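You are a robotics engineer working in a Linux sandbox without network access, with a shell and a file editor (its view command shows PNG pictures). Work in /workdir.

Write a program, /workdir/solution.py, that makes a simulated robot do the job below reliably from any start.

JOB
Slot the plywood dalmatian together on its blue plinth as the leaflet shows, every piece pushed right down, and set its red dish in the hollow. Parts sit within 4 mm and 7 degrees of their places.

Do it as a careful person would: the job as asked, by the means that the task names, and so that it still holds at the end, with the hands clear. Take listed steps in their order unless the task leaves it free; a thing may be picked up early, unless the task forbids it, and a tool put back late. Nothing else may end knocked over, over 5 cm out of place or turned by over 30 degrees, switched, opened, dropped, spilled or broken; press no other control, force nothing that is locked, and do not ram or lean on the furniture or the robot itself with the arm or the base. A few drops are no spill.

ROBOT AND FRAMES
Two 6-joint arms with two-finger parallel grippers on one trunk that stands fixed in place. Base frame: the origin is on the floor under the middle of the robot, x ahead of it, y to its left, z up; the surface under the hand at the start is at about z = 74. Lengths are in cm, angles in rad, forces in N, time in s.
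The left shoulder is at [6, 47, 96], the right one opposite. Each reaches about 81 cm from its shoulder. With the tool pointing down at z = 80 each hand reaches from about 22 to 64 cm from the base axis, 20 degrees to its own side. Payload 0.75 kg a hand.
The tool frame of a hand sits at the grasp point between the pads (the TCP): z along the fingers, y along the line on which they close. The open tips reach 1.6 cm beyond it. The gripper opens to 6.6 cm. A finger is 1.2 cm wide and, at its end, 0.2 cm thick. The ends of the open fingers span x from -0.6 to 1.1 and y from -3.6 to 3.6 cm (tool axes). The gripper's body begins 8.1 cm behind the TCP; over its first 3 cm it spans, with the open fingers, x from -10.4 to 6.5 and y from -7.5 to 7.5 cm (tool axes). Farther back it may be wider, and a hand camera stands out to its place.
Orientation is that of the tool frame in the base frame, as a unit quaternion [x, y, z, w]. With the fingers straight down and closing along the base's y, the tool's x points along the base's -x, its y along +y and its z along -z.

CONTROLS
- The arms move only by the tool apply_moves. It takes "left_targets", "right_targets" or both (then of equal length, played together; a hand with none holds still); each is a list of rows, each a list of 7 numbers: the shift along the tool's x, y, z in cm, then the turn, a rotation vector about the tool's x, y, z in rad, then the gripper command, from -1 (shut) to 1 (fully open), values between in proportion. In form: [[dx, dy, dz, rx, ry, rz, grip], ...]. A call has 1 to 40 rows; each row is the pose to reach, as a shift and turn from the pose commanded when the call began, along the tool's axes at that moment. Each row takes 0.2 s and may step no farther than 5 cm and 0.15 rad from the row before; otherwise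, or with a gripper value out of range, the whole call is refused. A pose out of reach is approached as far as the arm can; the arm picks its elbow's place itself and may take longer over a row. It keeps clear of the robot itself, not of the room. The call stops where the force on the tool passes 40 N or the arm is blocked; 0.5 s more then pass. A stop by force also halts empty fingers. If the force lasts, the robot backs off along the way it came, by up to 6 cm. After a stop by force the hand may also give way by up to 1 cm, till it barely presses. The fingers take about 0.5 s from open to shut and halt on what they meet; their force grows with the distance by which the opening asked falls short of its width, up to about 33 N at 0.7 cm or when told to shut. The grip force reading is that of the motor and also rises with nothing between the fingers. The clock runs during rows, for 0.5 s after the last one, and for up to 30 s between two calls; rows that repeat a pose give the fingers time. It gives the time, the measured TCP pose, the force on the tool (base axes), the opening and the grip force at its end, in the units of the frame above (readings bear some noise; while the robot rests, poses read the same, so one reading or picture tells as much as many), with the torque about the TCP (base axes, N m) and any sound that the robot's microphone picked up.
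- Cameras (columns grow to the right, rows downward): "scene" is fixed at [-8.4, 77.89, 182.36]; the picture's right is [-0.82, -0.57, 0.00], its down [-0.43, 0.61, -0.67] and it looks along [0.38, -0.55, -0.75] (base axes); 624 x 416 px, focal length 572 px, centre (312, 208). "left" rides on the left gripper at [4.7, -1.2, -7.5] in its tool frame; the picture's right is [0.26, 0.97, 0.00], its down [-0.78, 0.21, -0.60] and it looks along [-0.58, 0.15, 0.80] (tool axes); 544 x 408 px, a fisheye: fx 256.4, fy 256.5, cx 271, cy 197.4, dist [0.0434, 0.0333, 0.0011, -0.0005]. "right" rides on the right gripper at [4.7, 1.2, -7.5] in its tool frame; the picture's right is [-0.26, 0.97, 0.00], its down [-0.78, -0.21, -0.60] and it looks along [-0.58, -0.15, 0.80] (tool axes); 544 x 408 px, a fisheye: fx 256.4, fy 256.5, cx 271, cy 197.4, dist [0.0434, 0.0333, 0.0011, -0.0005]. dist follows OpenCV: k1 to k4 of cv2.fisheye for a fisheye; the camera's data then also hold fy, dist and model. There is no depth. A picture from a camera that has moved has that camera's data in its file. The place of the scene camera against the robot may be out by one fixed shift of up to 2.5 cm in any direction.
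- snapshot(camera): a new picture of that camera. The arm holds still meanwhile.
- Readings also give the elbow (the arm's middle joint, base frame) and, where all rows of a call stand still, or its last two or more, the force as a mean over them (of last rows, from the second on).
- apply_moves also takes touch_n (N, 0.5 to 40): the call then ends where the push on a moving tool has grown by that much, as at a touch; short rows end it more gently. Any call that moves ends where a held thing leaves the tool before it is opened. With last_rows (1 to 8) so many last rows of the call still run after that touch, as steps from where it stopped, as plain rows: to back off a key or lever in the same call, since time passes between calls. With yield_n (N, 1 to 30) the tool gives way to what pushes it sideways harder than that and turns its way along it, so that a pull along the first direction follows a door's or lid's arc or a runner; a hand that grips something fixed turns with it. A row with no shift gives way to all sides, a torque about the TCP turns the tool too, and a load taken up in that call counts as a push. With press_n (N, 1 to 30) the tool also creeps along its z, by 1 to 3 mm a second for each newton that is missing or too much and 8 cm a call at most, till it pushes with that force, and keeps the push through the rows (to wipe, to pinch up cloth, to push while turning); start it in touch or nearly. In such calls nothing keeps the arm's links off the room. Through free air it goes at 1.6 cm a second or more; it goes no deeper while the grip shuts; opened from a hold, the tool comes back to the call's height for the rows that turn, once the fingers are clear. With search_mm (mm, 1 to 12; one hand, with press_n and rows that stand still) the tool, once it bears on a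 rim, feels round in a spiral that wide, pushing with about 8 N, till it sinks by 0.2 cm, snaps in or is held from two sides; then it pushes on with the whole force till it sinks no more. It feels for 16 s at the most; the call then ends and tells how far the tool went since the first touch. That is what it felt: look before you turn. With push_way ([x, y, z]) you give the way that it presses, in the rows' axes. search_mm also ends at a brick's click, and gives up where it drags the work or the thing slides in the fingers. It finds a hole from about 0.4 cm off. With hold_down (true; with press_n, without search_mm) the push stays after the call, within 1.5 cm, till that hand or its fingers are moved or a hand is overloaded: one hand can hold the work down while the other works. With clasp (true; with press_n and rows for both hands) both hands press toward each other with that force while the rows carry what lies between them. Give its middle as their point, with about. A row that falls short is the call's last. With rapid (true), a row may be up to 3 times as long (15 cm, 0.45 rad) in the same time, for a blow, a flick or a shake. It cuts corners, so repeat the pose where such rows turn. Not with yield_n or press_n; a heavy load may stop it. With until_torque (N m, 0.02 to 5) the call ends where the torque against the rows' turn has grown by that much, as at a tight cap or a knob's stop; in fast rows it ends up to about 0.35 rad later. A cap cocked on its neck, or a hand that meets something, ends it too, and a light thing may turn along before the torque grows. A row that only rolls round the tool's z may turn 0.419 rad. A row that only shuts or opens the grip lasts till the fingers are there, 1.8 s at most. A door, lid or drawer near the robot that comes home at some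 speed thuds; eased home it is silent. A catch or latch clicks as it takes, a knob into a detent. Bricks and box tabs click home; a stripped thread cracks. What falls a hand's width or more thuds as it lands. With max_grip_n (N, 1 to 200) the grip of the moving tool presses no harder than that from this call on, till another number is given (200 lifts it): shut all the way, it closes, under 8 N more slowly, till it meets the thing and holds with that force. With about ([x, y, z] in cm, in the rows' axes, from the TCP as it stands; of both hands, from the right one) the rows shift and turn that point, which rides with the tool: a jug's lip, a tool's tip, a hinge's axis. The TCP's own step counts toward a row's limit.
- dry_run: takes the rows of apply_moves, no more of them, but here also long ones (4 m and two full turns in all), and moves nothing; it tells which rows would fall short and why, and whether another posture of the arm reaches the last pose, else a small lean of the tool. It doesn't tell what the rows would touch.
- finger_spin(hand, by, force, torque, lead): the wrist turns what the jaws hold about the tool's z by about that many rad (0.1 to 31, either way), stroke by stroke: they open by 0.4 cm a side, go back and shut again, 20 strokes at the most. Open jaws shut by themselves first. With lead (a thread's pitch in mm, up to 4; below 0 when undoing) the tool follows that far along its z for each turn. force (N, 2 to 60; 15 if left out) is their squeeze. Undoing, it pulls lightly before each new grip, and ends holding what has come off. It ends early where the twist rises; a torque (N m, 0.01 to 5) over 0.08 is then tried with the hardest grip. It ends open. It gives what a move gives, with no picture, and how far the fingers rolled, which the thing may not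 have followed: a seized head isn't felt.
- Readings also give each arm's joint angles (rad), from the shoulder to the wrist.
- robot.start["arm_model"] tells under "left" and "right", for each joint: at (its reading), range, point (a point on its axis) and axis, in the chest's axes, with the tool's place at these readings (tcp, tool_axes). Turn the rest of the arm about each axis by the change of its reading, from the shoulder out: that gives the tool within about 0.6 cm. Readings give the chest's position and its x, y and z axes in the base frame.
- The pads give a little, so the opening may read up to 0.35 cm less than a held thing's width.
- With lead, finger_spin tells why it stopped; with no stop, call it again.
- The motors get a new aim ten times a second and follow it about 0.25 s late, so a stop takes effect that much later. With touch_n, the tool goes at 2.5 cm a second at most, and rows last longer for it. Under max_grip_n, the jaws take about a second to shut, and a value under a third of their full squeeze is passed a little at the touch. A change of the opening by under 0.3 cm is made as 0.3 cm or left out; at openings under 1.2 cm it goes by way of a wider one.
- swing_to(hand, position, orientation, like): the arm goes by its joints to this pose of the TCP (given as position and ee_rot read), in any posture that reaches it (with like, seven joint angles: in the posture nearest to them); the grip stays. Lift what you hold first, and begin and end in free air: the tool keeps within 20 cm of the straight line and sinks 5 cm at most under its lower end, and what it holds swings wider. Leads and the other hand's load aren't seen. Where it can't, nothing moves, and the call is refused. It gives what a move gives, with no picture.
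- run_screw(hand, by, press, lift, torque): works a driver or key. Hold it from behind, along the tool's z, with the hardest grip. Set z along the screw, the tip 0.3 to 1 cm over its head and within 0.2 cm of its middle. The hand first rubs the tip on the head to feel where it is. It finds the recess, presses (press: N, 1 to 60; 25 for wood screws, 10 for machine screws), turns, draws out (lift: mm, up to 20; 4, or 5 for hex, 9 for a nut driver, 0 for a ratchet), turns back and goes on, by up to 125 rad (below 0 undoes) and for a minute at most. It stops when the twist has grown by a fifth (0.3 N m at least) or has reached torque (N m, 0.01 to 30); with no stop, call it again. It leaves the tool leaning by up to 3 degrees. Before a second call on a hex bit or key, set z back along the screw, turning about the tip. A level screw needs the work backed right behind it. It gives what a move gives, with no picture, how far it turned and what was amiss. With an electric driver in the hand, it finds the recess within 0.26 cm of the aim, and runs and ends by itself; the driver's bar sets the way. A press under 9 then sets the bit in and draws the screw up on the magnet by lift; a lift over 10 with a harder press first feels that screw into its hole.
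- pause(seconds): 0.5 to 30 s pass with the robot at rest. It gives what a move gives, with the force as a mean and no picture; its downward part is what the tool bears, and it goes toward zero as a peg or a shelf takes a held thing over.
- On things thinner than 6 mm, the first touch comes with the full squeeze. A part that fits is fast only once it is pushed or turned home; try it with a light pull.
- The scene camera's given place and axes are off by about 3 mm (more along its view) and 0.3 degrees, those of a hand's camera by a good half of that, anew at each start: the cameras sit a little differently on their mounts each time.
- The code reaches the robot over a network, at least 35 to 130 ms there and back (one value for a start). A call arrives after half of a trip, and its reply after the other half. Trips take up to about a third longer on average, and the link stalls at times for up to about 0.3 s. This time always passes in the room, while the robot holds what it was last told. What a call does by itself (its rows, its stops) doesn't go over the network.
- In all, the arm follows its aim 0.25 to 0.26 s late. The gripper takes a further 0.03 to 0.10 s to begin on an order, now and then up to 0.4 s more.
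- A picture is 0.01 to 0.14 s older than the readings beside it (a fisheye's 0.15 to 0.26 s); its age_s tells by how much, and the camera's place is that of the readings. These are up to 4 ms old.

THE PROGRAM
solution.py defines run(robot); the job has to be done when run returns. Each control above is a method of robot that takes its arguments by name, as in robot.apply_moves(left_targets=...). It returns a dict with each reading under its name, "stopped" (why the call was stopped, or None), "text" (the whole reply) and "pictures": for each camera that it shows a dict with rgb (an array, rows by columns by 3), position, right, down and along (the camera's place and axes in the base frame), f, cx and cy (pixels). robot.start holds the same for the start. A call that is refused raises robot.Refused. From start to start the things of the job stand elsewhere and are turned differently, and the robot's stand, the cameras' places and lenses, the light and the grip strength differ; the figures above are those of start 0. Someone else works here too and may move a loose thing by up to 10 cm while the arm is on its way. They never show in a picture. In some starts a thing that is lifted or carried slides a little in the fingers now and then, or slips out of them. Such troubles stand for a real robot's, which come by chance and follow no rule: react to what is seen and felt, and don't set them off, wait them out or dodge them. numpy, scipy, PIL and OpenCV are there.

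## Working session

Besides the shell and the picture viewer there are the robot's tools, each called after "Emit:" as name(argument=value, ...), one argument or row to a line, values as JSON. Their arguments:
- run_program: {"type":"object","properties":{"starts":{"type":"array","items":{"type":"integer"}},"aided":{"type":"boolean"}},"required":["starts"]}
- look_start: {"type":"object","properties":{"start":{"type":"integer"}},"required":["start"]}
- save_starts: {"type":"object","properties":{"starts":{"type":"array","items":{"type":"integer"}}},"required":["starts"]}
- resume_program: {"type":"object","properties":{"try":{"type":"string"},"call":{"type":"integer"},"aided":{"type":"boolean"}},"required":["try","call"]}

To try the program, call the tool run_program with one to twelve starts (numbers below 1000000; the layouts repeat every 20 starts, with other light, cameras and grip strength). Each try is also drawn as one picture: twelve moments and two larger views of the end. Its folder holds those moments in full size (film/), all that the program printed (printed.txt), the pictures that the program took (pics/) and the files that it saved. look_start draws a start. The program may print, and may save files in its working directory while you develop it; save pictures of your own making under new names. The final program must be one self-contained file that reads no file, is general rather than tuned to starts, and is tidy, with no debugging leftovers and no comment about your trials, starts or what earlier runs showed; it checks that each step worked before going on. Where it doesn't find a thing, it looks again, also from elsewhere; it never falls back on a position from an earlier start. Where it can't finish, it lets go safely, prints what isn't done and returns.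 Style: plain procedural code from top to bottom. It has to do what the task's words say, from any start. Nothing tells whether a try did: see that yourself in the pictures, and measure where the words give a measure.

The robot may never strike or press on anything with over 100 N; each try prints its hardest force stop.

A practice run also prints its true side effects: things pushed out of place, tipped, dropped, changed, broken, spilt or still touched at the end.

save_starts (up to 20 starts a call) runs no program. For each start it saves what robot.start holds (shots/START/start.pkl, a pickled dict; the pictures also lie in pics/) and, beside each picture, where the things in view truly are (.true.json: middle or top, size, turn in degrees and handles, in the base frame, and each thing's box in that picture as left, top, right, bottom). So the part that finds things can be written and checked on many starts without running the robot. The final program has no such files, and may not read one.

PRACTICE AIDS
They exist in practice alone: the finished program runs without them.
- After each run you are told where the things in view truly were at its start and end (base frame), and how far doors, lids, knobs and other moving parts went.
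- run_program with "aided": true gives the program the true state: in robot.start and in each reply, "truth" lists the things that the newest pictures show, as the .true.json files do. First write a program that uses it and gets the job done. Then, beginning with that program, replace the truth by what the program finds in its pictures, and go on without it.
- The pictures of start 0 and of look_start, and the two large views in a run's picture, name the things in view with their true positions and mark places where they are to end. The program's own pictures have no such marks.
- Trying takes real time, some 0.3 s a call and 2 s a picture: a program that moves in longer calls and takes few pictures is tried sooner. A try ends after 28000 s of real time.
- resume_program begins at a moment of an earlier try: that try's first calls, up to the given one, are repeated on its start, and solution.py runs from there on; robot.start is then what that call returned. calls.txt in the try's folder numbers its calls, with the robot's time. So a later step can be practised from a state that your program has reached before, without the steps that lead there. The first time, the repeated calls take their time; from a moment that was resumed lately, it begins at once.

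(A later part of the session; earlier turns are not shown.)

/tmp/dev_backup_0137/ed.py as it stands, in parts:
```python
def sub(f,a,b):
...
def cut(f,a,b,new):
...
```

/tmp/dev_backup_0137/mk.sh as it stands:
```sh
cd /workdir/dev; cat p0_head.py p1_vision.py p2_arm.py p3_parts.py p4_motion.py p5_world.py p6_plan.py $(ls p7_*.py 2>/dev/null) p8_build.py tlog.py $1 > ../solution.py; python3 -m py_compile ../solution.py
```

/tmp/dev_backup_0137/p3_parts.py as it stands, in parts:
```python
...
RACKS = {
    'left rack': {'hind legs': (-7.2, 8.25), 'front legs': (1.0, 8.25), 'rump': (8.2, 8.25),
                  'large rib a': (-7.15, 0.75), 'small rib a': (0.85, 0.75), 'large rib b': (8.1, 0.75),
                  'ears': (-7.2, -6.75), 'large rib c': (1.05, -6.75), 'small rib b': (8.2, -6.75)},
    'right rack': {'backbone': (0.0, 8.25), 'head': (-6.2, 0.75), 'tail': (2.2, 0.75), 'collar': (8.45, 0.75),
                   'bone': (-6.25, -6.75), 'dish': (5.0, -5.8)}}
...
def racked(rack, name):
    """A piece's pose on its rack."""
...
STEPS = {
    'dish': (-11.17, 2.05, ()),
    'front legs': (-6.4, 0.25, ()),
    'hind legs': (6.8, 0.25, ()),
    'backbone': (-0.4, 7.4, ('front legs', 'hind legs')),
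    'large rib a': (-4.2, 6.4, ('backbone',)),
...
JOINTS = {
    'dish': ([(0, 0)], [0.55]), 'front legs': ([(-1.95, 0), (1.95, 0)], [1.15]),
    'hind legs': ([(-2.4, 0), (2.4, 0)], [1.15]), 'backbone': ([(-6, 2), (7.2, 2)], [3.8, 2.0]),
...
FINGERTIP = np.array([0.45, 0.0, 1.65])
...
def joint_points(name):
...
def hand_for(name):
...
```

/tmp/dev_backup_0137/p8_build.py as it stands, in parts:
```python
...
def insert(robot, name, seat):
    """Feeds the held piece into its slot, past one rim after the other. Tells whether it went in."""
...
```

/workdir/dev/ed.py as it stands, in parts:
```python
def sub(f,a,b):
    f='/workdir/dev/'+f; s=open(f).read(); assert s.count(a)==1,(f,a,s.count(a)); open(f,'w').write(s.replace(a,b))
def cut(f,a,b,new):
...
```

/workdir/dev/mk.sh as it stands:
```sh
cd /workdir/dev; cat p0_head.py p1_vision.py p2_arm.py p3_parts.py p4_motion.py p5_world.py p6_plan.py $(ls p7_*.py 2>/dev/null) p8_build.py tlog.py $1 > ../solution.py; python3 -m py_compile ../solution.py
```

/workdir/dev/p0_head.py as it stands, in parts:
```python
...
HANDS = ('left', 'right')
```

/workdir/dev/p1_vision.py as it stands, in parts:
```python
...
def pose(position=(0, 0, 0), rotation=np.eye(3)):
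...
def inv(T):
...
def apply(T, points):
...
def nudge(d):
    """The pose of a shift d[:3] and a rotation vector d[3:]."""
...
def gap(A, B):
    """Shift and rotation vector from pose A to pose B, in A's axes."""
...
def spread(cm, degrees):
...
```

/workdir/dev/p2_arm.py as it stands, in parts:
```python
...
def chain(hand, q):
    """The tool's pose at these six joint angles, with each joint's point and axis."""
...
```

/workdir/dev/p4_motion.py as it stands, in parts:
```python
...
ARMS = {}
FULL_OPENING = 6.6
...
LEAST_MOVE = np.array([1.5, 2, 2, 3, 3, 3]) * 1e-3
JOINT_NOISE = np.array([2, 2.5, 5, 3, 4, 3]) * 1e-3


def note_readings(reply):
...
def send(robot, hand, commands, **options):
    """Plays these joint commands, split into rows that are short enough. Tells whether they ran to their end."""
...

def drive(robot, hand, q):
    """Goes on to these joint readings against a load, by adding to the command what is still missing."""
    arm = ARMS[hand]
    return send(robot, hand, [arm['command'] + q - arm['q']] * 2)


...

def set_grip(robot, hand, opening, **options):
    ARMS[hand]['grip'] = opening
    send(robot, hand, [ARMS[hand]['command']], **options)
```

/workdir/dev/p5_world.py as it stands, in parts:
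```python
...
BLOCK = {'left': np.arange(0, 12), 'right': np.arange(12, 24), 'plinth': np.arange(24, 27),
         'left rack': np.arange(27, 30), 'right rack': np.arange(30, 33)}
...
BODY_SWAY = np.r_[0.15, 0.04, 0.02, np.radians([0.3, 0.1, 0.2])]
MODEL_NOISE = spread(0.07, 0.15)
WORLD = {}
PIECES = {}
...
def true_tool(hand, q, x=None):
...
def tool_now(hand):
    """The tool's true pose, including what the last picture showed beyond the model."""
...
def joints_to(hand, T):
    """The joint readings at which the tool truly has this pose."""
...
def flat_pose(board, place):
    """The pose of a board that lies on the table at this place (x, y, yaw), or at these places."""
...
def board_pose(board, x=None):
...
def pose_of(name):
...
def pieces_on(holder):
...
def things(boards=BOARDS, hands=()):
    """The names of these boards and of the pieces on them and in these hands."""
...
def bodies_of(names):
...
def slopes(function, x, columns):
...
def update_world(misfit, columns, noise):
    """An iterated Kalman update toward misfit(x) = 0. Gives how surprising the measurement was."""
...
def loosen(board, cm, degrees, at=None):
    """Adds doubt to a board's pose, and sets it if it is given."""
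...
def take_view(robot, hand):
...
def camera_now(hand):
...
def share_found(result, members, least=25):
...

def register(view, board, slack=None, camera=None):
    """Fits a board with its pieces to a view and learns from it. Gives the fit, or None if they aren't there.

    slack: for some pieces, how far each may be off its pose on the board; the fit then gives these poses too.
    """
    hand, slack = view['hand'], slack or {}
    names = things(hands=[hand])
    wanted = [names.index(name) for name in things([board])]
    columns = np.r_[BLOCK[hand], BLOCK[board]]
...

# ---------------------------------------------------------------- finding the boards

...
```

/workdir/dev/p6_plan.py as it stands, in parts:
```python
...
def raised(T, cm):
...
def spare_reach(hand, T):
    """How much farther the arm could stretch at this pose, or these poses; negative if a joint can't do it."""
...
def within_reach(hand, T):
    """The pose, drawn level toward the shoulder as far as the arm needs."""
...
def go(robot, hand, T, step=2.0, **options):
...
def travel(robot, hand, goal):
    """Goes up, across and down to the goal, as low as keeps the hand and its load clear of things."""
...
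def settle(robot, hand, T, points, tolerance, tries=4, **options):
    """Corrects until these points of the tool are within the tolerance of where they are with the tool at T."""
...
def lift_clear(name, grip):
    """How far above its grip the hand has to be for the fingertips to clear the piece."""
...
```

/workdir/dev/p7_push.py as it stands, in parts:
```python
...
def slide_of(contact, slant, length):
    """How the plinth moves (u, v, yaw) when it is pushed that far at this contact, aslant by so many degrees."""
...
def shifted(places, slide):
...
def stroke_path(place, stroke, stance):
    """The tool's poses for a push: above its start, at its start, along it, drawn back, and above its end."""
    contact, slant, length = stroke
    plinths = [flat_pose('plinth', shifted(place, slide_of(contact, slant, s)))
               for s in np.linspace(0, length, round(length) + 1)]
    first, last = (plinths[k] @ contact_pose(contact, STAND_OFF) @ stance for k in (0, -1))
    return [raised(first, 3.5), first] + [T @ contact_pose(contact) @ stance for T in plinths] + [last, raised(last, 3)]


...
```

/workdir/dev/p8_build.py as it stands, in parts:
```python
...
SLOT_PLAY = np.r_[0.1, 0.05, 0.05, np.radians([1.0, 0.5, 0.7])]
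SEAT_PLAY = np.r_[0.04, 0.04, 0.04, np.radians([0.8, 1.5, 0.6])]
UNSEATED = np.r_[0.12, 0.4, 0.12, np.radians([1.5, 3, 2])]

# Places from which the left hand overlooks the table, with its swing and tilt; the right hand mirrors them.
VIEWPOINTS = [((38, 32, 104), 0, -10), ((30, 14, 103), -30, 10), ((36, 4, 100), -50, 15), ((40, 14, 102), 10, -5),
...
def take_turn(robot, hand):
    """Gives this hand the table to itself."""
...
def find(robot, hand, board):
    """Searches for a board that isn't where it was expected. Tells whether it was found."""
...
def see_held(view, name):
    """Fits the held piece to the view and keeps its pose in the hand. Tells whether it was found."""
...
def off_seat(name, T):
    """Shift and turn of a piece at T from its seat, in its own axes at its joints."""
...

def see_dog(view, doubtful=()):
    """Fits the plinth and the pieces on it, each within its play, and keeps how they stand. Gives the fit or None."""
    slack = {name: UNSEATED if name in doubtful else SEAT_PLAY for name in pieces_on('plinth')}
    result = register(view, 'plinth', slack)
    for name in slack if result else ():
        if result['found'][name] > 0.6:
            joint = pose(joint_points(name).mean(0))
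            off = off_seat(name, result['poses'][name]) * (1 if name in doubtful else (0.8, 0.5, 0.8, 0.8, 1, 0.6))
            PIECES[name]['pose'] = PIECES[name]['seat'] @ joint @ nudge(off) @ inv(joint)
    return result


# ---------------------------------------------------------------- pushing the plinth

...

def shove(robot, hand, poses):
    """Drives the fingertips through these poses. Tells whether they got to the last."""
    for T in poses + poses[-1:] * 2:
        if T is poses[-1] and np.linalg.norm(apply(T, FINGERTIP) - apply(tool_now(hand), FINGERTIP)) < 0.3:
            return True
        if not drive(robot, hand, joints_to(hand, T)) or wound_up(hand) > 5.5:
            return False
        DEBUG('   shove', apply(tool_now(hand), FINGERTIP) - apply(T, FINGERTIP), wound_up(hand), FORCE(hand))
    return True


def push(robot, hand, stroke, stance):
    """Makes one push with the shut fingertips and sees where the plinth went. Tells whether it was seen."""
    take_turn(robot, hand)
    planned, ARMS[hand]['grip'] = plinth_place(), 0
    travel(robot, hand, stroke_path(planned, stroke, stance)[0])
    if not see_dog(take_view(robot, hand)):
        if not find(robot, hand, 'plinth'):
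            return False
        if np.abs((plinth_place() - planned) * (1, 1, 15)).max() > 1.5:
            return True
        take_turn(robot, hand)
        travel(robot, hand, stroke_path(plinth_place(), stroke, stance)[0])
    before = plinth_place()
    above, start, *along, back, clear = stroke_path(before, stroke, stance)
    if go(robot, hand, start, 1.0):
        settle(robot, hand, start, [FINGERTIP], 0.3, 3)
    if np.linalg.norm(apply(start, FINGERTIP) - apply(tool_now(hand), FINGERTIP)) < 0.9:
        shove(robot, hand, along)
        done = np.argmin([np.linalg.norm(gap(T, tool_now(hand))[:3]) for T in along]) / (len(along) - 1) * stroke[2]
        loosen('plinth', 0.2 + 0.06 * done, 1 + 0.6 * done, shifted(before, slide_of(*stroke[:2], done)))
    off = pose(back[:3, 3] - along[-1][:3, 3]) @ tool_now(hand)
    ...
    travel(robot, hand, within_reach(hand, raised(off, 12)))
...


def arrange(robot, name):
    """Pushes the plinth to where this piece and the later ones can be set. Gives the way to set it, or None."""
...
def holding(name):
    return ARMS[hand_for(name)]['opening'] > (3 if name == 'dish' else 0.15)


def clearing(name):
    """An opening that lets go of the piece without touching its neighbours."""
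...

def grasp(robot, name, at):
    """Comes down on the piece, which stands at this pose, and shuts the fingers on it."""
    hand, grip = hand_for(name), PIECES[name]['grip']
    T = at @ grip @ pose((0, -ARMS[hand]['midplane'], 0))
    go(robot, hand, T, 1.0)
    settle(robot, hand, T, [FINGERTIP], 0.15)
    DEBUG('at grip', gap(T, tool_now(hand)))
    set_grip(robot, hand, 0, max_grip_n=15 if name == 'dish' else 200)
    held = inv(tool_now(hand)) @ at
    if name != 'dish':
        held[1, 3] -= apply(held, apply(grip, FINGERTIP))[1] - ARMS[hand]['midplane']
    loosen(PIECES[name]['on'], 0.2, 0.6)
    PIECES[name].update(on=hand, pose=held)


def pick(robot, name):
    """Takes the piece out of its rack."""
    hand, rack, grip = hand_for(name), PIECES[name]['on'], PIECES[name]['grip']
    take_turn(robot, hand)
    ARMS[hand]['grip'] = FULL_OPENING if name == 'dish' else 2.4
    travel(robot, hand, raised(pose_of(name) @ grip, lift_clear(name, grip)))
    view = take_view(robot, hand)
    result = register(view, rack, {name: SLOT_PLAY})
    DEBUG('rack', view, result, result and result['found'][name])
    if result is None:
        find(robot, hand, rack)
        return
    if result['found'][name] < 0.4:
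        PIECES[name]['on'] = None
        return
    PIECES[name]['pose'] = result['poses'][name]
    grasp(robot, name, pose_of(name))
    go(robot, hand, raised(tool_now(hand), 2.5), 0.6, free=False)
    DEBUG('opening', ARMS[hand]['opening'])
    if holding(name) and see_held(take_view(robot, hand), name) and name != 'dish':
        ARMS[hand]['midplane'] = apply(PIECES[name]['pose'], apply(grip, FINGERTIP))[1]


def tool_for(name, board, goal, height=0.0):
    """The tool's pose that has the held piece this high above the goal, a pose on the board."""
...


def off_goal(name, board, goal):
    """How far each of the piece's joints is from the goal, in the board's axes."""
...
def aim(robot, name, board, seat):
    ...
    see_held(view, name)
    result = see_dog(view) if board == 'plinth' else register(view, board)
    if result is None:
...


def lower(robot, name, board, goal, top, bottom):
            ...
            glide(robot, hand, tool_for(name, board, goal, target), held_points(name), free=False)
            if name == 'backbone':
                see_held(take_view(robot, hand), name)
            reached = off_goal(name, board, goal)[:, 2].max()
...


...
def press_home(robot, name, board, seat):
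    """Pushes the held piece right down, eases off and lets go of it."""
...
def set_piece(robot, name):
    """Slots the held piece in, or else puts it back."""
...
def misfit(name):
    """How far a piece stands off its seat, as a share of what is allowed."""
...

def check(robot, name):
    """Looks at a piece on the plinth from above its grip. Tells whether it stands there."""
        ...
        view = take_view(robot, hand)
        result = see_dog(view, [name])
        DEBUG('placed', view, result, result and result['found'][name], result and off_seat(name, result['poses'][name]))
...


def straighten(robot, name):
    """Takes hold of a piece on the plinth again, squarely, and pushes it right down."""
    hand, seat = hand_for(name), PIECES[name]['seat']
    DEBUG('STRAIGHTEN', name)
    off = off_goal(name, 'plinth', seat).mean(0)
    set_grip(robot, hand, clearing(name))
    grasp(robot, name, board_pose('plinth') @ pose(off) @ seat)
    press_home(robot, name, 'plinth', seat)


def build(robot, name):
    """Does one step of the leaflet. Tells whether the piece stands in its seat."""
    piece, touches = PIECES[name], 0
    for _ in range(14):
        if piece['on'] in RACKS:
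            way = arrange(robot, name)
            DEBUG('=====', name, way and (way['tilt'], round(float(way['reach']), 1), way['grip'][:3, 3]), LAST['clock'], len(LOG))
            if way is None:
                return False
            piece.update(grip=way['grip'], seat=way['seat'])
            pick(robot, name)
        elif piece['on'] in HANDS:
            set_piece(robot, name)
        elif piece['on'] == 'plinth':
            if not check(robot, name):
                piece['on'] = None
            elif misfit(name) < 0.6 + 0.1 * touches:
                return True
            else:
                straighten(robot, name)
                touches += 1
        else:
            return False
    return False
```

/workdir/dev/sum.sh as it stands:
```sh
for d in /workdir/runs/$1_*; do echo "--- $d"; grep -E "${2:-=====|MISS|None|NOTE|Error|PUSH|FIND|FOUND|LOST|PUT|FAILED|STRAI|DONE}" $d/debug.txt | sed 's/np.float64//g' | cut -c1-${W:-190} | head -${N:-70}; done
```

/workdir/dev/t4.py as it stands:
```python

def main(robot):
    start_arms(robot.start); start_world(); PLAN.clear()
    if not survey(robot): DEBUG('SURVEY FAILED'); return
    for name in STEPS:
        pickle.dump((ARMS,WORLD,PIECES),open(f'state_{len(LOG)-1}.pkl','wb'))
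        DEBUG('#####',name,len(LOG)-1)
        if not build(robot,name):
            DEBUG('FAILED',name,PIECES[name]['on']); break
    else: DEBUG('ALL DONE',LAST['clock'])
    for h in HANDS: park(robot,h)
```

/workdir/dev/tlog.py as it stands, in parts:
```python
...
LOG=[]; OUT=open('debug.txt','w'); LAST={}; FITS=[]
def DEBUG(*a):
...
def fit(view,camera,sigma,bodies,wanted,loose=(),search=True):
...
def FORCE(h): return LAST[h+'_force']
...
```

View /tmp/x.png

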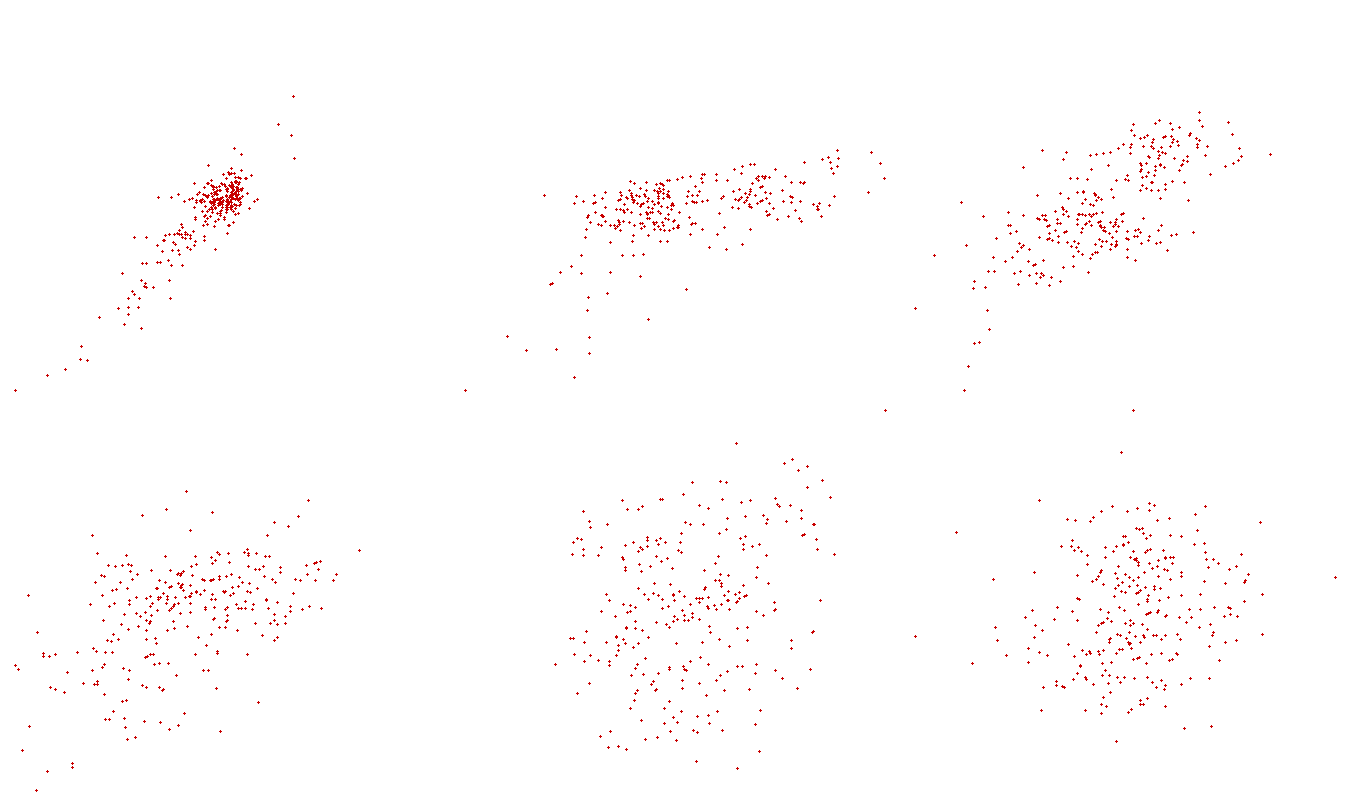

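```bash
cd /workdir/dev && cat > /tmp/e.py <<'E'
import sys; sys.path.insert(0,'/workdir/dev')
from ed import *
cut('p4_motion.py','def drive(','def set_grip(','''def shove(robot, hand, path):
    """Moves the joints through these readings against a load, adding what level force the fingertips need."""
    arm, force = ARMS[hand], np.zeros(2)
    sag, lag = arm['trail'].T
    for q in path + path[-1:] * 2:
        T, points, axes = chain(hand, q)
        lever = np.cross(axes, apply(T, FINGERTIP) - points)[:, :2]
        give = lever / STIFFNESS[:, None]
        arm['way'] = np.where(np.abs(q - arm['q']) > LEAST_MOVE, np.sign(q - arm['q']), arm['way'])
        command = q + arm['way'] * lag - sag + give @ force
        if not send(robot, hand, list(np.linspace(arm['command'], command, 4)[1:]) + [command]):
            return
        miss = apply(T, FINGERTIP) - apply(arm['read'], FINGERTIP)
        force += 0.8 * np.linalg.solve(lever.T @ give + 0.06 * np.eye(2), miss[:2])
        DEBUG('   shove', miss, force, FORCE(hand))
        if np.linalg.norm(force) > 24 or abs(miss[2]) > 1.1 or (q is path[-1] and np.linalg.norm(miss[:2]) < 0.3):
            return


''')
sub('p4_motion.py',"JOINT_NOISE = np.array([2, 2.5, 5, 3, 4, 3]) * 1e-3\n","JOINT_NOISE = np.array([2, 2.5, 5, 3, 4, 3]) * 1e-3\nSTIFFNESS = np.array([63, 200, 200, 40, 70, 20]) * 100\n")
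cut('p8_build.py','def shove(','def push(','')
sub('p8_build.py',"        shove(robot, hand, along)\n","        shove(robot, hand, [joints_to(hand, T) for T in along])\n")
sub('p7_push.py','''    plinths = [flat_pose('plinth', shifted(place, slide_of(contact, slant, s)))
               for s in np.linspace(0, length, round(length) + 1)]
''','''    steps = round(length + 10 * abs(slide_of(*stroke)[2]))
    plinths = [flat_pose('plinth', shifted(place, slide_of(contact, slant, s))) for s in np.linspace(0, length, steps + 1)]
''')
cut('p5_world.py','def register(','# ---------------------------------------------------------------- finding the boards','''def register(view, board, slack=None, watched=(), camera=None):
    """Fits a board with its pieces to a view and learns from it. Gives the fit, or None if they aren't there.

    slack: for some pieces, how far each may be off its pose on the board; the fit then gives these poses too.
    watched: those among them that are searched for more widely if they don't show at once.
    """
    hand, slack = view['hand'], slack or {}
    names = things(hands=[hand])
    wanted = [names.index(name) for name in things([board])]
    columns = np.r_[BLOCK[hand], BLOCK[board]]

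    def tool_on_board(x):
        return inv(board_pose(board, x)) @ true_tool(hand, view['q'], x)

    expected = tool_on_board(WORLD['x'])
    J = slopes(lambda x: gap(expected, tool_on_board(x)), WORLD['x'], columns)
    sigma = 1.5 * np.sqrt(np.diag(J @ WORLD['P'] @ J.T)) + spread(0.2, 0.6)
    bodies, fits = bodies_of(names), []
    body = [names.index(name) for name in pieces_on(board) if board == 'plinth' and STEPS[name][2]]
    sway = [(board_pose(board) @ pose((0, 0, 9)), body, BODY_SWAY)] if body else []
    for search, wider in [(False, 1)] * int(camera is not None or sigma[:3].max() < 0.5) + [(True, 1), (True, 3)]:
        loose = [(pose_of(name) @ pose(joint_points(name).mean(0)), [names.index(name)], play * wider ** (name in watched))
                 for name, play in slack.items()]
        result = fit(view, camera_now(hand) if camera is None else camera, sigma * wider ** 0.4, bodies, wanted,
                     sway + loose, search)
        result['found'] = {name: share_found(result, [k], 12) for k, name in enumerate(names)}
        fits.append((2 * result['hits'].sum() - result['count'].sum() - 4 * wider, result))
        if min([share_found(result, wanted)] + [result['found'][name] for name in watched]) > 0.7:
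            break
    result = max(fits, key=lambda item: item[0])[1]
    others = [k for k in wanted if names[k] not in watched]
    if max(share_found(result, wanted, 50), share_found(result, others, 100)) < 0.58:
        return None
    seen = inv(board_pose(board)) @ result['camera'] @ inv(ARMS[hand]['mount'])
    result['poses'] = {name: inv(board_pose(board)) @ result['bodies'][names.index(name)][1] for name in slack}
    result['surprise'] = update_world(lambda x: gap(seen, tool_on_board(x)), columns,
                                      result['doubt'][:6, :6] + np.diag(MODEL_NOISE ** 2))
    ARMS[hand]['residue'] = inv(tool_on_board(WORLD['x'])) @ seen
    return result


''')
cut('p8_build.py','def see_dog(','# ---------------------------------------------------------------- pushing the plinth','''def see_dog(view, watched=(), doubtful=None):
    """Fits the plinth and the pieces on it, each within its play, and keeps how they stand. Gives the fit or None."""
    slack = {name: SEAT_PLAY for name in pieces_on('plinth')}
    if doubtful:
        slack[doubtful] = TILTED if doubtful == 'dish' else UNSEATED
    result = register(view, 'plinth', slack, watched)
    for name in slack if result else ():
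        if result['found'][name] > 0.6:
            joint = pose(joint_points(name).mean(0))
            off = off_seat(name, result['poses'][name]) * (1 if name == doubtful else (0.8, 0.5, 0.8, 0.8, 1, 0.6))
            PIECES[name]['pose'] = PIECES[name]['seat'] @ joint @ nudge(off) @ inv(joint)
    return result


''')
sub('p8_build.py',"UNSEATED = np.r_[0.12, 0.4, 0.12, np.radians([1.5, 3, 2])]\n","UNSEATED = np.r_[0.12, 0.4, 0.12, np.radians([1.5, 3, 2])]\nTILTED = np.r_[0.12, 0.12, 0.2, np.radians([3, 3, 0.2])]\n")
sub('p8_build.py',"register(view, rack, {name: SLOT_PLAY})","register(view, rack, {name: SLOT_PLAY}, [name])")
sub('p8_build.py',"result = see_dog(view) if board == 'plinth' else","result = see_dog(view, receivers) if board == 'plinth' else")
sub('p8_build.py',"result = see_dog(view, [name])","result = see_dog(view, [name], name)")
sub('p8_build.py',"            if name == 'backbone':\n","            if name in ('backbone', 'dish'):\n")
sub('p3_parts.py',"'dish': ([(0, 0)], [0.55])","'dish': ([(2, 0), (0, 2), (-2, 0), (0, -2)], [0.6])")
E
python3 /tmp/e.py; cat ed.py; grep -n "wound_up\|drive(" p*.py
```

```text
def sub(f,a,b):
    f='/workdir/dev/'+f; s=open(f).read(); assert s.count(a)==1,(f,a,s.count(a)); open(f,'w').write(s.replace(a,b))
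def cut(f,a,b,new):
    f='/workdir/dev/'+f; s=open(f).read(); assert s.count(a)==1,(f,a,s.count(a)); i=s.index(a); j=s.index(b,i+1) if b else len(s); open(f,'w').write(s[:i]+new+s[j:])
```

```bash
cd /workdir/dev && cat > /tmp/e.py <<'E'
import sys; sys.path.insert(0,'/workdir/dev')
from ed import *
cut('p8_build.py','def see_dog(','# ---------------------------------------------------------------- pushing the plinth','''def see_board(view, board, watched=(), doubtful=None):
    """Fits a board and the pieces on it, each within its play, and keeps how they stand. Gives the fit or None."""
    slack = {name: SEAT_PLAY for name in pieces_on(board) if board == 'plinth'}
    if doubtful:
        slack[doubtful] = TILTED if doubtful == 'dish' else UNSEATED if board == 'plinth' else SLOT_PLAY
    result = register(view, board, slack, watched)
    for name in slack if result else ():
        if name == doubtful and result['found'][name] > 0.5:
            PIECES[name]['pose'] = result['poses'][name]
        elif result['found'][name] > 0.6:
            joint = pose(joint_points(name).mean(0))
            off = off_seat(name, result['poses'][name]) * (0.8, 0.5, 0.8, 0.8, 1, 0.6)
            PIECES[name]['pose'] = PIECES[name]['seat'] @ joint @ nudge(off) @ inv(joint)
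    return result


def inspect(robot, name):
    """Looks at a piece from above its grip, with the fingers ready for it. Tells whether it is there."""
    hand, board, grip = hand_for(name), PIECES[name]['on'], PIECES[name]['grip']
    for height in (0, 4, 8):
        take_turn(robot, hand)
        ARMS[hand]['grip'] = FULL_OPENING if name == 'dish' else 2.4
        T = within_reach(hand, raised(pose_of(name) @ grip, lift_clear(name, grip) + height))
        if np.linalg.norm(gap(T, tool_now(hand))[:3]) > 2:
            travel(robot, hand, T)
        view = take_view(robot, hand)
        result = see_board(view, board, [name], name)
        DEBUG('placed' if board == 'plinth' else 'rack', view, result, result and result['found'][name], result and board == 'plinth' and off_seat(name, result['poses'][name]))
        if result and result['found'][name] > 0.5:
            return True
        if result is None:
            find(robot, hand, board)
    return False


''')
sub('p8_build.py',"if not see_dog(take_view(robot, hand)):","if not see_board(take_view(robot, hand), 'plinth'):")
sub('p8_build.py',"result = see_dog(view, receivers) if board == 'plinth' else register(view, board)","result = see_board(view, board, receivers)")
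cut('p8_build.py','def grasp(','def tool_for(','''def grasp(robot, name, at):
    """Comes down on the piece, which stands at this pose, and shuts the fingers. Tells whether they hold it."""
    hand, piece = hand_for(name), PIECES[name]
    T = at @ piece['grip'] @ pose((0, -ARMS[hand]['midplane'], 0))
    above = within_reach(hand, raised(T, lift_clear(name, piece['grip'])))
    if np.linalg.norm(gap(above, tool_now(hand))[:3]) > 2.5:
        travel(robot, hand, above)
    settle(robot, hand, above, [FINGERTIP], 0.45, 2)
    if go(robot, hand, T, 1.0):
        settle(robot, hand, T, [FINGERTIP], 0.15)
    DEBUG('at grip', gap(T, tool_now(hand)))
    if np.abs(apply(inv(T) @ tool_now(hand), FINGERTIP) - FINGERTIP).max() < 0.6:
        set_grip(robot, hand, 0, max_grip_n=15 if name == 'dish' else 200)
        loosen(piece['on'], 0.2, 0.6)
        if holding(name):
            held = inv(tool_now(hand)) @ at
            if name != 'dish':
                held[1, 3] -= apply(held, apply(piece['grip'], FINGERTIP))[1] - ARMS[hand]['midplane']
            piece.update(on=hand, pose=held)
            return True
    DEBUG('NO GRASP', ARMS[hand]['opening'])
    set_grip(robot, hand, clearing(name))
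    go(robot, hand, above, 1.0, free=False)
    return False


def pick(robot, name):
    """Lifts the piece out of its slot and sees how it sits in the fingers."""
    hand = hand_for(name)
    if grasp(robot, name, pose_of(name)):
        go(robot, hand, raised(tool_now(hand), 2.5), 0.6, free=False)
        DEBUG('opening', ARMS[hand]['opening'])
        if holding(name) and see_held(take_view(robot, hand), name) and name != 'dish':
            ARMS[hand]['midplane'] = apply(PIECES[name]['pose'], apply(PIECES[name]['grip'], FINGERTIP))[1]


''')
sub('p8_build.py',"    return ARMS[hand_for(name)]['opening'] > (3 if name == 'dish' else 0.15)","    arm = ARMS[hand_for(name)]\n    return arm['grip'] == 0 and arm['opening'] > (3 if name == 'dish' else 0.15)")
cut('p8_build.py','def check(',None,'''def straighten(robot, name):
    """Takes hold of a piece on the plinth again and pushes it squarely down, or lifts it if it stands on a rim."""
    seat = PIECES[name]['seat']
    off = off_goal(name, 'plinth', seat)
    DEBUG('STRAIGHTEN', name, off)
    set_grip(robot, hand_for(name), clearing(name))
    if off[:, 2].max() > (0.2 if name == 'dish' else 0.5):
        pick(robot, name)
    elif grasp(robot, name, board_pose('plinth') @ pose(off.mean(0)) @ seat):
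        press_home(robot, name, 'plinth', seat)


def recover(robot, name):
    """Looks for a lost piece in its seat and in its rack. Tells whether it was found."""
    piece, rack = PIECES[name], hand_for(name) + ' rack'
    for board, place in (('plinth', piece['seat']), (rack, racked(rack, name))):
        piece.update(on=board, pose=place)
        if inspect(robot, name):
            return True
    piece['on'] = None
    return False


def build(robot, name):
    """Does one step of the leaflet. Tells whether the piece stands in its seat."""
    piece, touches = PIECES[name], 0
    for _ in range(16):
        if piece['on'] in RACKS:
            way = arrange(robot, name)
            DEBUG('=====', name, way and (way['tilt'], round(float(way['reach']), 1), way['grip'][:3, 3]), LAST['clock'], len(LOG))
            if way is None:
                return False
            piece.update(grip=way['grip'], seat=way['seat'])
            if not inspect(robot, name):
                piece['on'] = None
            elif spare_reach(hand_for(name), pose_of(name) @ way['grip']) > -0.5:
                pick(robot, name)
        elif piece['on'] in HANDS:
            set_piece(robot, name)
        elif piece['on'] is None:
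            if not recover(robot, name):
                return False
        elif not inspect(robot, name):
            piece['on'] = None
        elif misfit(name) < 0.6 + 0.1 * touches:
            return True
        else:
            straighten(robot, name)
            touches += 1
    return False
''')
E
python3 /tmp/e.py; sh mk.sh t4.py; grep -n "see_dog\|check(" p*.py
```

```text
(no output)
```

Emit:
run_program(
  starts=[5,15,11],
  aided=true,
)

```text
start 5: the program ran to its end; ended at 1057 s after 541 calls; force stops 0; side effects: none; picture: runs/019_start5/film.png
truly, at the start (base frame, cm): blue dog plinth middle [43.3, 2.6, 75.4], turned 10.0 degrees; hind legs middle [51.8, 43.7, 80.7], turned -90.0 degrees; front legs middle [51.8, 35.5, 80.7], turned -90.0 degrees; rump middle [51.8, 28.3, 77.9], turned -90.0 degrees; large rib middle [44.3, 43.6, 78.2], turned -90.0 degrees; small rib middle [44.3, 35.7, 77.4], turned -90.0 degrees; large rib middle [44.3, 28.4, 78.2], turned -90.0 degrees; black ears middle [36.8, 43.7, 77.3], turned -90.0 degrees; large rib middle [36.8, 35.4, 78.2], turned -90.0 degrees; small rib middle [36.8, 28.3, 77.4], turned -90.0 degrees; backbone middle [52.5, -26.8, 78.4], turned -93.0 degrees; dog head middle [45.3, -20.2, 78.5], turned -93.0 degrees; dog tail middle [44.9, -28.6, 78.5], turned -93.0 degrees; red collar middle [44.6, -34.8, 77.7], turned -93.0 degrees; plywood bone middle [37.8, -19.8, 76.7], turned -93.0 degrees; toy dog dish middle [38.2, -31.0, 76.4], turned -93.0 degrees
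truly, at the end (base frame, cm): blue dog plinth middle [39.0, -4.9, 75.4], turned -1.0 degrees; hind legs middle [45.8, -5.1, 81.1], turned 89.0 degrees; front legs middle [32.7, -4.7, 81.1], turned -91.0 degrees; rump middle [48.0, -5.1, 85.3], turned -92.0 degrees; large rib middle [34.9, -4.8, 84.8], turned 88.0 degrees; small rib middle [41.5, -5.0, 85.2], turned -92.0 degrees; large rib middle [37.1, -4.8, 84.8], turned 88.0 degrees; black ears middle [29.9, -4.7, 94.2], turned 88.0 degrees; large rib middle [39.3, -4.9, 84.8], turned 88.0 degrees; small rib middle [43.6, -5.0, 85.2], turned 88.0 degrees; backbone middle [38.7, -4.9, 86.0], turned -2.0 degrees; dog head middle [28.4, -4.6, 92.5], turned -2.0 degrees; dog tail middle [48.5, -5.2, 89.1], turned -2.0 degrees; red collar middle [30.3, -4.7, 89.1], turned 88.0 degrees; plywood bone middle [26.1, -4.6, 93.5], turned -92.0 degrees; toy dog dish middle [27.8, -7.9, 77.4], turned 22.0 degrees

start 15: the program ran to its end; ended at 1067 s after 555 calls; force stops 1, the hardest at 40 N; side effects: none; picture: runs/019_start15/film.png
truly, at the start (base frame, cm): blue dog plinth middle [41.7, 16.5, 75.4], turned -92.0 degrees; hind legs middle [46.8, 53.7, 80.7], turned -90.0 degrees; front legs middle [46.8, 45.5, 80.7], turned -90.0 degrees; rump middle [46.8, 38.3, 77.9], turned -90.0 degrees; large rib middle [39.3, 53.6, 78.2], turned -90.0 degrees; small rib middle [39.3, 45.7, 77.4], turned -90.0 degrees; large rib middle [39.3, 38.4, 78.2], turned -90.0 degrees; black ears middle [31.8, 53.7, 77.3], turned -90.0 degrees; large rib middle [31.8, 45.4, 78.2], turned -90.0 degrees; small rib middle [31.8, 38.3, 77.4], turned -90.0 degrees; backbone middle [47.3, -14.1, 78.4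], turned -82.0 degrees; dog head middle [39.0, -9.1, 78.5], turned -82.0 degrees; dog tail middle [40.2, -17.4, 78.5], turned -82.0 degrees; red collar middle [41.2, -23.6, 77.7], turned -82.0 degrees; plywood bone middle [31.6, -10.2, 76.7], turned -82.0 degrees; toy dog dish middle [34.1, -21.1, 76.4], turned -82.0 degrees
truly, at the end (base frame, cm): blue dog plinth middle [32.2, 2.8, 75.4], turned 9.0 degrees; hind legs middle [39.0, 3.9, 81.1], turned -81.0 degrees; front legs middle [25.9, 1.8, 81.1], turned 99.0 degrees; rump middle [41.1, 4.3, 85.3], turned 99.0 degrees; large rib middle [28.1, 2.2, 84.8], turned 101.0 degrees; small rib middle [34.6, 3.2, 85.2], turned -81.0 degrees; large rib middle [30.2, 2.5, 84.8], turned 99.0 degrees; black ears middle [23.2, 1.3, 94.2], turned 99.0 degrees; large rib middle [32.4, 2.9, 84.8], turned 99.0 degrees; small rib middle [36.8, 3.6, 85.2], turned 99.0 degrees; backbone middle [31.8, 2.8, 86.0], turned 9.0 degrees; dog head middle [21.7, 1.1, 92.5], turned 8.0 degrees; dog tail middle [41.5, 4.4, 89.1], turned 9.0 degrees; red collar middle [23.5, 1.4, 89.1], turned -80.0 degrees; plywood bone middle [19.4, 0.8, 93.5], turned -81.0 degrees; toy dog dish middle [21.7, -2.2, 77.4], turned 96.0 degrees

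start 11: the program ran to its end; ended at 1098 s after 579 calls; force stops 0; side effects: none; picture: runs/019_start11/film.png
truly, at the start (base frame, cm): blue dog plinth middle [45.7, 14.6, 75.4], turned -134.0 degrees; hind legs middle [51.8, 53.7, 80.7], turned -90.0 degrees; front legs middle [51.8, 45.5, 80.7], turned -90.0 degrees; rump middle [51.8, 38.3, 77.9], turned -90.0 degrees; large rib middle [44.3, 53.7, 78.2], turned -90.0 degrees; small rib middle [44.3, 45.7, 77.4], turned -90.0 degrees; large rib middle [44.3, 38.5, 78.2], turned -90.0 degrees; black ears middle [36.8, 53.7, 77.3], turned -90.0 degrees; large rib middle [36.8, 45.5, 78.2], turned -90.0 degrees; small rib middle [36.8, 38.3, 77.4], turned -90.0 degrees; backbone middle [52.3, -15.6, 78.4], turned -89.0 degrees; dog head middle [44.7, -9.6, 78.5], turned -89.0 degrees; dog tail middle [44.8, -18.0, 78.5], turned -89.0 degrees; red collar middle [44.9, -24.2, 77.7], turned -89.0 degrees; plywood bone middle [37.2, -9.7, 76.7], turned -89.0 degrees; toy dog dish middle [38.2, -20.8, 76.4], turned -89.0 degrees
truly, at the end (base frame, cm): blue dog plinth middle [36.8, 3.7, 75.4], turned -179.0 degrees; hind legs middle [30.0, 3.5, 81.1], turned 91.0 degrees; front legs middle [43.2, 3.8, 81.1], turned 91.0 degrees; rump middle [27.8, 3.4, 85.3], turned -89.0 degrees; large rib middle [41.0, 3.8, 84.8], turned 92.0 degrees; small rib middle [34.4, 3.6, 85.2], turned 91.0 degrees; large rib middle [38.8, 3.7, 84.8], turned 92.0 degrees; black ears middle [45.9, 3.9, 94.2], turned 91.0 degrees; large rib middle [36.6, 3.7, 84.8], turned 92.0 degrees; small rib middle [32.2, 3.6, 85.2], turned 92.0 degrees; backbone middle [37.2, 3.7, 86.0], turned -178.0 degrees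; dog head middle [47.4, 4.0, 92.5], turned -179.0 degrees; dog tail middle [27.4, 3.5, 89.1], turned -179.0 degrees; red collar middle [45.6, 3.9, 89.1], turned -89.0 degrees; plywood bone middle [49.7, 4.0, 93.5], turned -89.0 degrees; toy dog dish middle [48.0, 7.2, 77.4], turned 113.0 degrees
```

```bash
cd /workdir; sh dev/sum.sh 019 "MISS|None|NOTE|Error|PUSH|FIND|FOUND|LOST|PUT|FAILED|STRAI|DONE|NO GRASP|placed"
```

```text
--- /workdir/runs/019_start11
FIND plinth [ 37.38   5.84 185.55]
FOUND #49 [ 41.69   9.76 207.99]
PUSH 49 left ((-15, 4.8, 180), 20, (12.0)) [26] [ 45.58  14.26 226.01] [ 11.75  -0.05 -40.46] [  5.93   0.33 -18.02] [1.87]
PUSH 64 left ((-15, 4.8, 180), 20, (6.0)) [20] [ 41.64   9.87 207.98] [  5.88   1.02 -20.23] [ 3.19  0.45 -8.79] [2.72]
PUSH 78 left ((-15, 4.8, 180), 20, (3.0)) [20] [ 39.02   7.88 199.23] [  2.89   0.77 -10.12] [ 2.63  0.42 -6.39] [0.61]
PUSH 90 left ((-13.3, -6.5, -90), -20, (3.0)) [0] [ 36.74   6.57 192.86] [  1.28   2.71 -10.78] [  0.39   2.79 -12.5 ] [1.29]
PUSH 101 left ((-15, -4.8, 180), 20, (1.5)) [20] [ 36.97   3.72 180.32] [ 1.41  0.51 -0.33] [0.5  0.08 0.58] [1.23]
MISS 0.56
MISS 0.39
MISS 0.58
placed #164 [227/253 s1 d[0.03 0.06 0.05 0.6  0.69 0.2 ]] 0.93 [ 0.   -0.02 -0.06  0.91  0.2   0.  ]
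placed #190 [459/501 s4 d[0.03 0.03 0.04 0.69 0.95 0.59]] 0.92 [-0.02 -0.02 -0.02 -0.28 -0.65  1.09]
placed #213 [694/771 s8 d[0.03 0.03 0.03 0.59 0.91 0.6 ]] 0.94 [-0.02  0.06  0.01  2.25 -0.28  0.35]
MISS 1.83
placed #261 [587/630 s7 d[0.04 0.04 0.04 0.75 1.19 0.6 ]] 0.92 [-0.04 -0.05 -0.02  0.08  0.34 -0.06]
placed #298 [1151/1264 s6 d[0.03 0.03 0.04 0.68 0.99 0.59]] 0.98 [-0.02 -0.02 -0.01  0.17 -0.44  0.23]
placed #328 [1286/1397 s2 d[0.03 0.03 0.04 0.67 0.99 0.59]] 0.98 [-0.04  0.02 -0.04  0.14 -0.26  0.01]
placed #358 [1375/1487 s1 d[0.03 0.03 0.04 0.67 0.98 0.6 ]] 0.98 [-0.04  0.09 -0.01  0.1  -0.71 -0.13]
placed #387 [1376/1468 s1 d[0.03 0.03 0.03 0.6  0.87 0.6 ]] 0.89 [-0.03  0.09 -0.03  0.22 -1.1   0.03]
placed #413 [1315/1448 s2 d[0.03 0.03 0.03 0.6  0.93 0.6 ]] 0.94 [-0.06  0.13 -0.02 -0.24  0.32  0.16]
  held #423 [28/60 s0 d[0.24 0.06 0.53 0.37 5.51 0.44]] 8 0.50 None
placed #438 [781/880 s3 d[0.03 0.03 0.04 0.72 1.18 0.6 ]] 0.95 [-0.   -0.01 -0.01 -0.09 -0.44 -0.14]
placed #465 [1548/1662 s3 d[0.03 0.03 0.04 0.64 0.98 0.6 ]] 0.95 [ 0.04 -0.09 -0.05 -0.36 -0.31  0.07]
  held #474 [17/43 s0 d[0.21 0.06 0.64 0.46 4.35 0.49]] 8 0.50 None
placed #493 [756/801 s6 d[0.04 0.04 0.04 0.8  1.49 0.6 ]] 0.86 [ 0.    0.18 -0.13  0.14  0.32  0.5 ]
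  held #504 [33/68 s0 d[0.21 0.05 0.46 0.4  4.69 0.43]] 8 0.50 None
placed #524 [146/194 s1 d[0.04 0.04 0.04 0.8  1.49 0.6 ]] 0.64 [-0.01  0.08  0.02 -0.4  -0.68  0.19]
  held #534 [5/16 s0 d[ 0.26  0.07  0.58  0.49 11.36  0.49]] 8 0.50 None
placed #548 [329/404 s3 d[0.04 0.04 0.04 0.8  1.49 0.6 ]] 0.73 [ 0.02  0.06  0.04 -0.09 -0.01 -0.39]
placed #578 [1033/1141 s2 d[0.04 0.04 0.04 0.8  1.49 0.6 ]] 0.98 [ 0.01  0.   -0.04 -0.39 -0.32  0.01]
ALL DONE 1091.10
--- /workdir/runs/019_start15
PUSH 30 right ((13.3, -6.5, -90), 0, (3.0)) [0] [ 41.68  16.58 267.95] [-0.36  2.97 13.95] [-0.65  3.39 15.08] [1.47]
PUSH 48 left ((-13.3, 6.5, 90), 0, (4.5)) [22] [ 45.16  17.35 282.78] [ 0.81 -4.4  20.93] [ 1.11 -4.35 18.42] [1.55]
NOTE 66 stopped in row 4 (left hand): the force on the tool passed its limit at 40 N (the readings are from after the stop); the commanded pose is now the measured one ['stopped in row 4 (le
PUSH 69 left ((-13.3, 6.5, 90), -20, (9.0)) [18] [ 41.24  15.33 301.26] [ 0.48 -8.74 46.34] [ 1.75 -6.38 32.48] [-0.09]
PUSH 80 left ((-4.5, -6.5, -90), 0, (3.0)) [0] [ 36.75  10.57 333.84] [ 0.12  3.   -4.72] [ 0.16  2.57 -6.89] [1.08]
PUSH 103 left ((-9, 6.5, 90), -20, (9.0)) [2] [ 37.95  12.65 326.87] [-0.49 -8.86 33.62] [ 1.45 -8.27 32.91] [0.18]
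PUSH 114 left ((15, 4.8, 0), -20, (1.5)) [22] [ 34.74   4.82 359.61] [-1.43  0.45  5.06] [-1.31  0.03  3.44] [0.9]
PUSH 126 left ((-9, 6.5, 90), -20, (1.5)) [8] [ 33.35   4.88 363.13] [-0.44 -1.43  5.6 ] [-0.01 -1.44  4.58] [0.58]
PUSH 138 left ((15, 4.8, 0), 0, (1.5)) [7] [ 33.42   3.23 367.37] [-1.5  -0.03  2.52] [-1.2  -0.14  2.28] [0.42]
placed #165 [222/288 s1 d[0.02 0.05 0.05 0.59 0.54 0.2 ]] 0.80 [ 0.05 -0.01 -0.06 -0.3   0.56 -0.  ]
placed #189 [549/598 s6 d[0.03 0.03 0.03 0.65 0.7  0.59]] 0.96 [-0.01 -0.06  0.04  0.26 -0.58  0.55]
placed #210 [461/542 s1 d[0.04 0.04 0.04 0.73 1.26 0.6 ]] 0.93 [ 0.02 -0.09  0.04 -0.24  0.   -0.6 ]
placed #251 [440/454 s2 d[0.04 0.04 0.04 0.8  1.49 0.6 ]] 0.96 [ 0.07 -0.09  0.05 -0.03  0.15 -0.15]
placed #283 [1138/1263 s2 d[0.04 0.03 0.04 0.69 1.04 0.6 ]] 0.96 [-0.09  0.12  0.03  0.    1.95  0.14]
placed #315 [1273/1415 s2 d[0.04 0.03 0.04 0.7  1.1  0.6 ]] 0.97 [-0.05  0.04  0.03  0.1  -0.22 -0.33]
placed #344 [1304/1442 s1 d[0.04 0.03 0.04 0.74 1.11 0.6 ]] 1.00 [-0.06 -0.04 -0.01 -0.07  0.04  0.12]
placed #373 [1312/1502 s2 d[0.04 0.03 0.04 0.78 1.3  0.6 ]] 0.91 [0.04 0.03 0.03 0.18 0.28 0.  ]
placed #399 [1324/1481 s1 d[0.04 0.04 0.04 0.8  1.49 0.6 ]] 0.95 [-0.05 -0.07 -0.02  0.17 -0.28  0.19]
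placed #425 [1389/1479 s2 d[0.03 0.04 0.04 0.79 1.47 0.6 ]] 0.93 [-0.05 -0.01 -0.05  0.17  0.13 -0.17]
placed #452 [1027/1154 s2 d[0.04 0.04 0.04 0.8  1.49 0.6 ]] 0.91 [-0.06  0.02 -0.03 -0.08  0.32 -0.04]
placed #479 [194/208 s0 d[0.04 0.04 0.04 0.8  1.49 0.6 ]] 0.88 [-0.05 -0.05  0.01  0.13 -0.03 -0.01]
placed #505 [700/780 s2 d[0.03 0.03 0.04 0.79 1.42 0.6 ]] 0.89 [ 0.04  0.06  0.09  0.36  0.23 -0.61]
placed #528 [1489/1661 s2 d[0.03 0.03 0.04 0.79 1.45 0.6 ]] 0.61 [-0.03  0.11 -0.02 -0.61 -1.25 -0.03]
placed #554 [1668/1837 s3 d[0.03 0.03 0.04 0.76 1.14 0.6 ]] 0.94 [-0.02 -0.02  0.03  0.24  0.12  0.07]
ALL DONE 1060.90
--- /workdir/runs/019_start5
PUSH 38 left ((15, 4.8, 0), 0, (6.0)) [26] [43.46  2.26  9.17] [-5.97 -0.53 10.07] [-5.26 -0.96  7.74] [1.68]
placed #61 [315/393 s11 d[0.03 0.05 0.06 0.63 0.68 0.2 ]] 0.88 [ 0.04 -0.02 -0.09 -1.03  0.71 -0.  ]
placed #81 [574/616 s3 d[0.03 0.03 0.03 0.59 0.78 0.59]] 0.94 [ 0.01 -0.1  -0.03 -0.31 -0.4  -0.33]
MISS 1.18
MISS 1.38
placed #118 [503/575 s0 d[0.04 0.04 0.04 0.79 1.06 0.6 ]] 0.93 [-0.01 -0.07 -0.03  0.32 -0.07  0.46]
MISS 1.38
MISS 1.48
MISS 1.40
placed #185 [361/480 s7 d[0.04 0.04 0.04 0.8  1.49 0.6 ]] 0.76 [-0.06 -0.24 -0.01  0.49  0.09  0.23]
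STRAIGHTEN backbone [[-0.06  0.   -0.26]
placed #194 [397/482 s3 d[0.04 0.04 0.04 0.8  1.49 0.6 ]] 0.80 [-0.11 -0.29  0.03  0.5  -0.65  0.38]
STRAIGHTEN backbone [[-0.11  0.04 -0.33]
placed #204 [425/486 s3 d[0.04 0.04 0.04 0.8  1.49 0.6 ]] 0.85 [ 0.13 -0.82  0.04 -0.19 -0.52 -4.03]
STRAIGHTEN backbone [[ 0.15  0.02 -0.36]
placed #217 [399/486 s2 d[0.04 0.04 0.04 0.8  1.49 0.6 ]] 0.71 [-0.   -0.16 -0.05 -0.23 -0.02 -0.21]
placed #246 [1039/1155 s1 d[0.03 0.03 0.04 0.72 0.92 0.6 ]] 1.00 [-0.03 -0.09  0.04 -0.01 -0.4   0.14]
MISS 3.23
placed #286 [1258/1399 s1 d[0.03 0.03 0.04 0.73 0.98 0.6 ]] 0.97 [-0.   -0.01  0.05  0.14  0.18  0.05]
placed #316 [1293/1420 s0 d[0.03 0.03 0.04 0.74 1.15 0.6 ]] 0.97 [-0.04  0.08  0.01  0.03 -0.1  -0.02]
placed #342 [1340/1509 s1 d[0.04 0.03 0.04 0.75 1.45 0.6 ]] 0.89 [ 0.04  0.07 -0.01 -0.16 -0.26  0.07]
placed #367 [1380/1522 s1 d[0.04 0.04 0.04 0.8  1.49 0.6 ]] 0.93 [-0.03 -0.07 -0.05  0.01 -1.25  0.18]
placed #395 [1318/1440 s3 d[0.04 0.04 0.04 0.8  1.49 0.6 ]] 0.81 [ 0.03  0.08  0.04  0.    0.8  -0.07]
placed #422 [1058/1186 s3 d[0.04 0.04 0.04 0.8  1.49 0.6 ]] 0.95 [ 0.08  0.06  0.05  0.25 -0.03  0.08]
PUSH 437 left ((9, 6.5, 90), -20, (6.0)) [6] [38.27  0.27 17.33] [ -2.68  -5.36 -13.08] [ -0.99  -5.64 -19.33] [2.48]
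placed #464 [264/283 s2 d[0.04 0.04 0.04 0.8  1.49 0.6 ]] 0.89 [-0.01  0.09 -0.01  3.18  0.77  1.4 ]
placed #489 [673/835 s6 d[0.04 0.04 0.04 0.79 1.46 0.6 ]] 0.81 [-0.01 -0.03 -0.07  0.84 -0.2  -0.27]
placed #513 [1475/1656 s2 d[0.03 0.03 0.04 0.79 1.47 0.6 ]] 0.93 [ 0.01  0.03 -0.03 -0.58  0.42 -0.41]
placed #540 [1617/1817 s5 d[0.03 0.03 0.04 0.75 1.23 0.6 ]] 0.95 [ 0.01 -0.1   0.05  0.08 -0.66  0.23]
ALL DONE 1050.70
```

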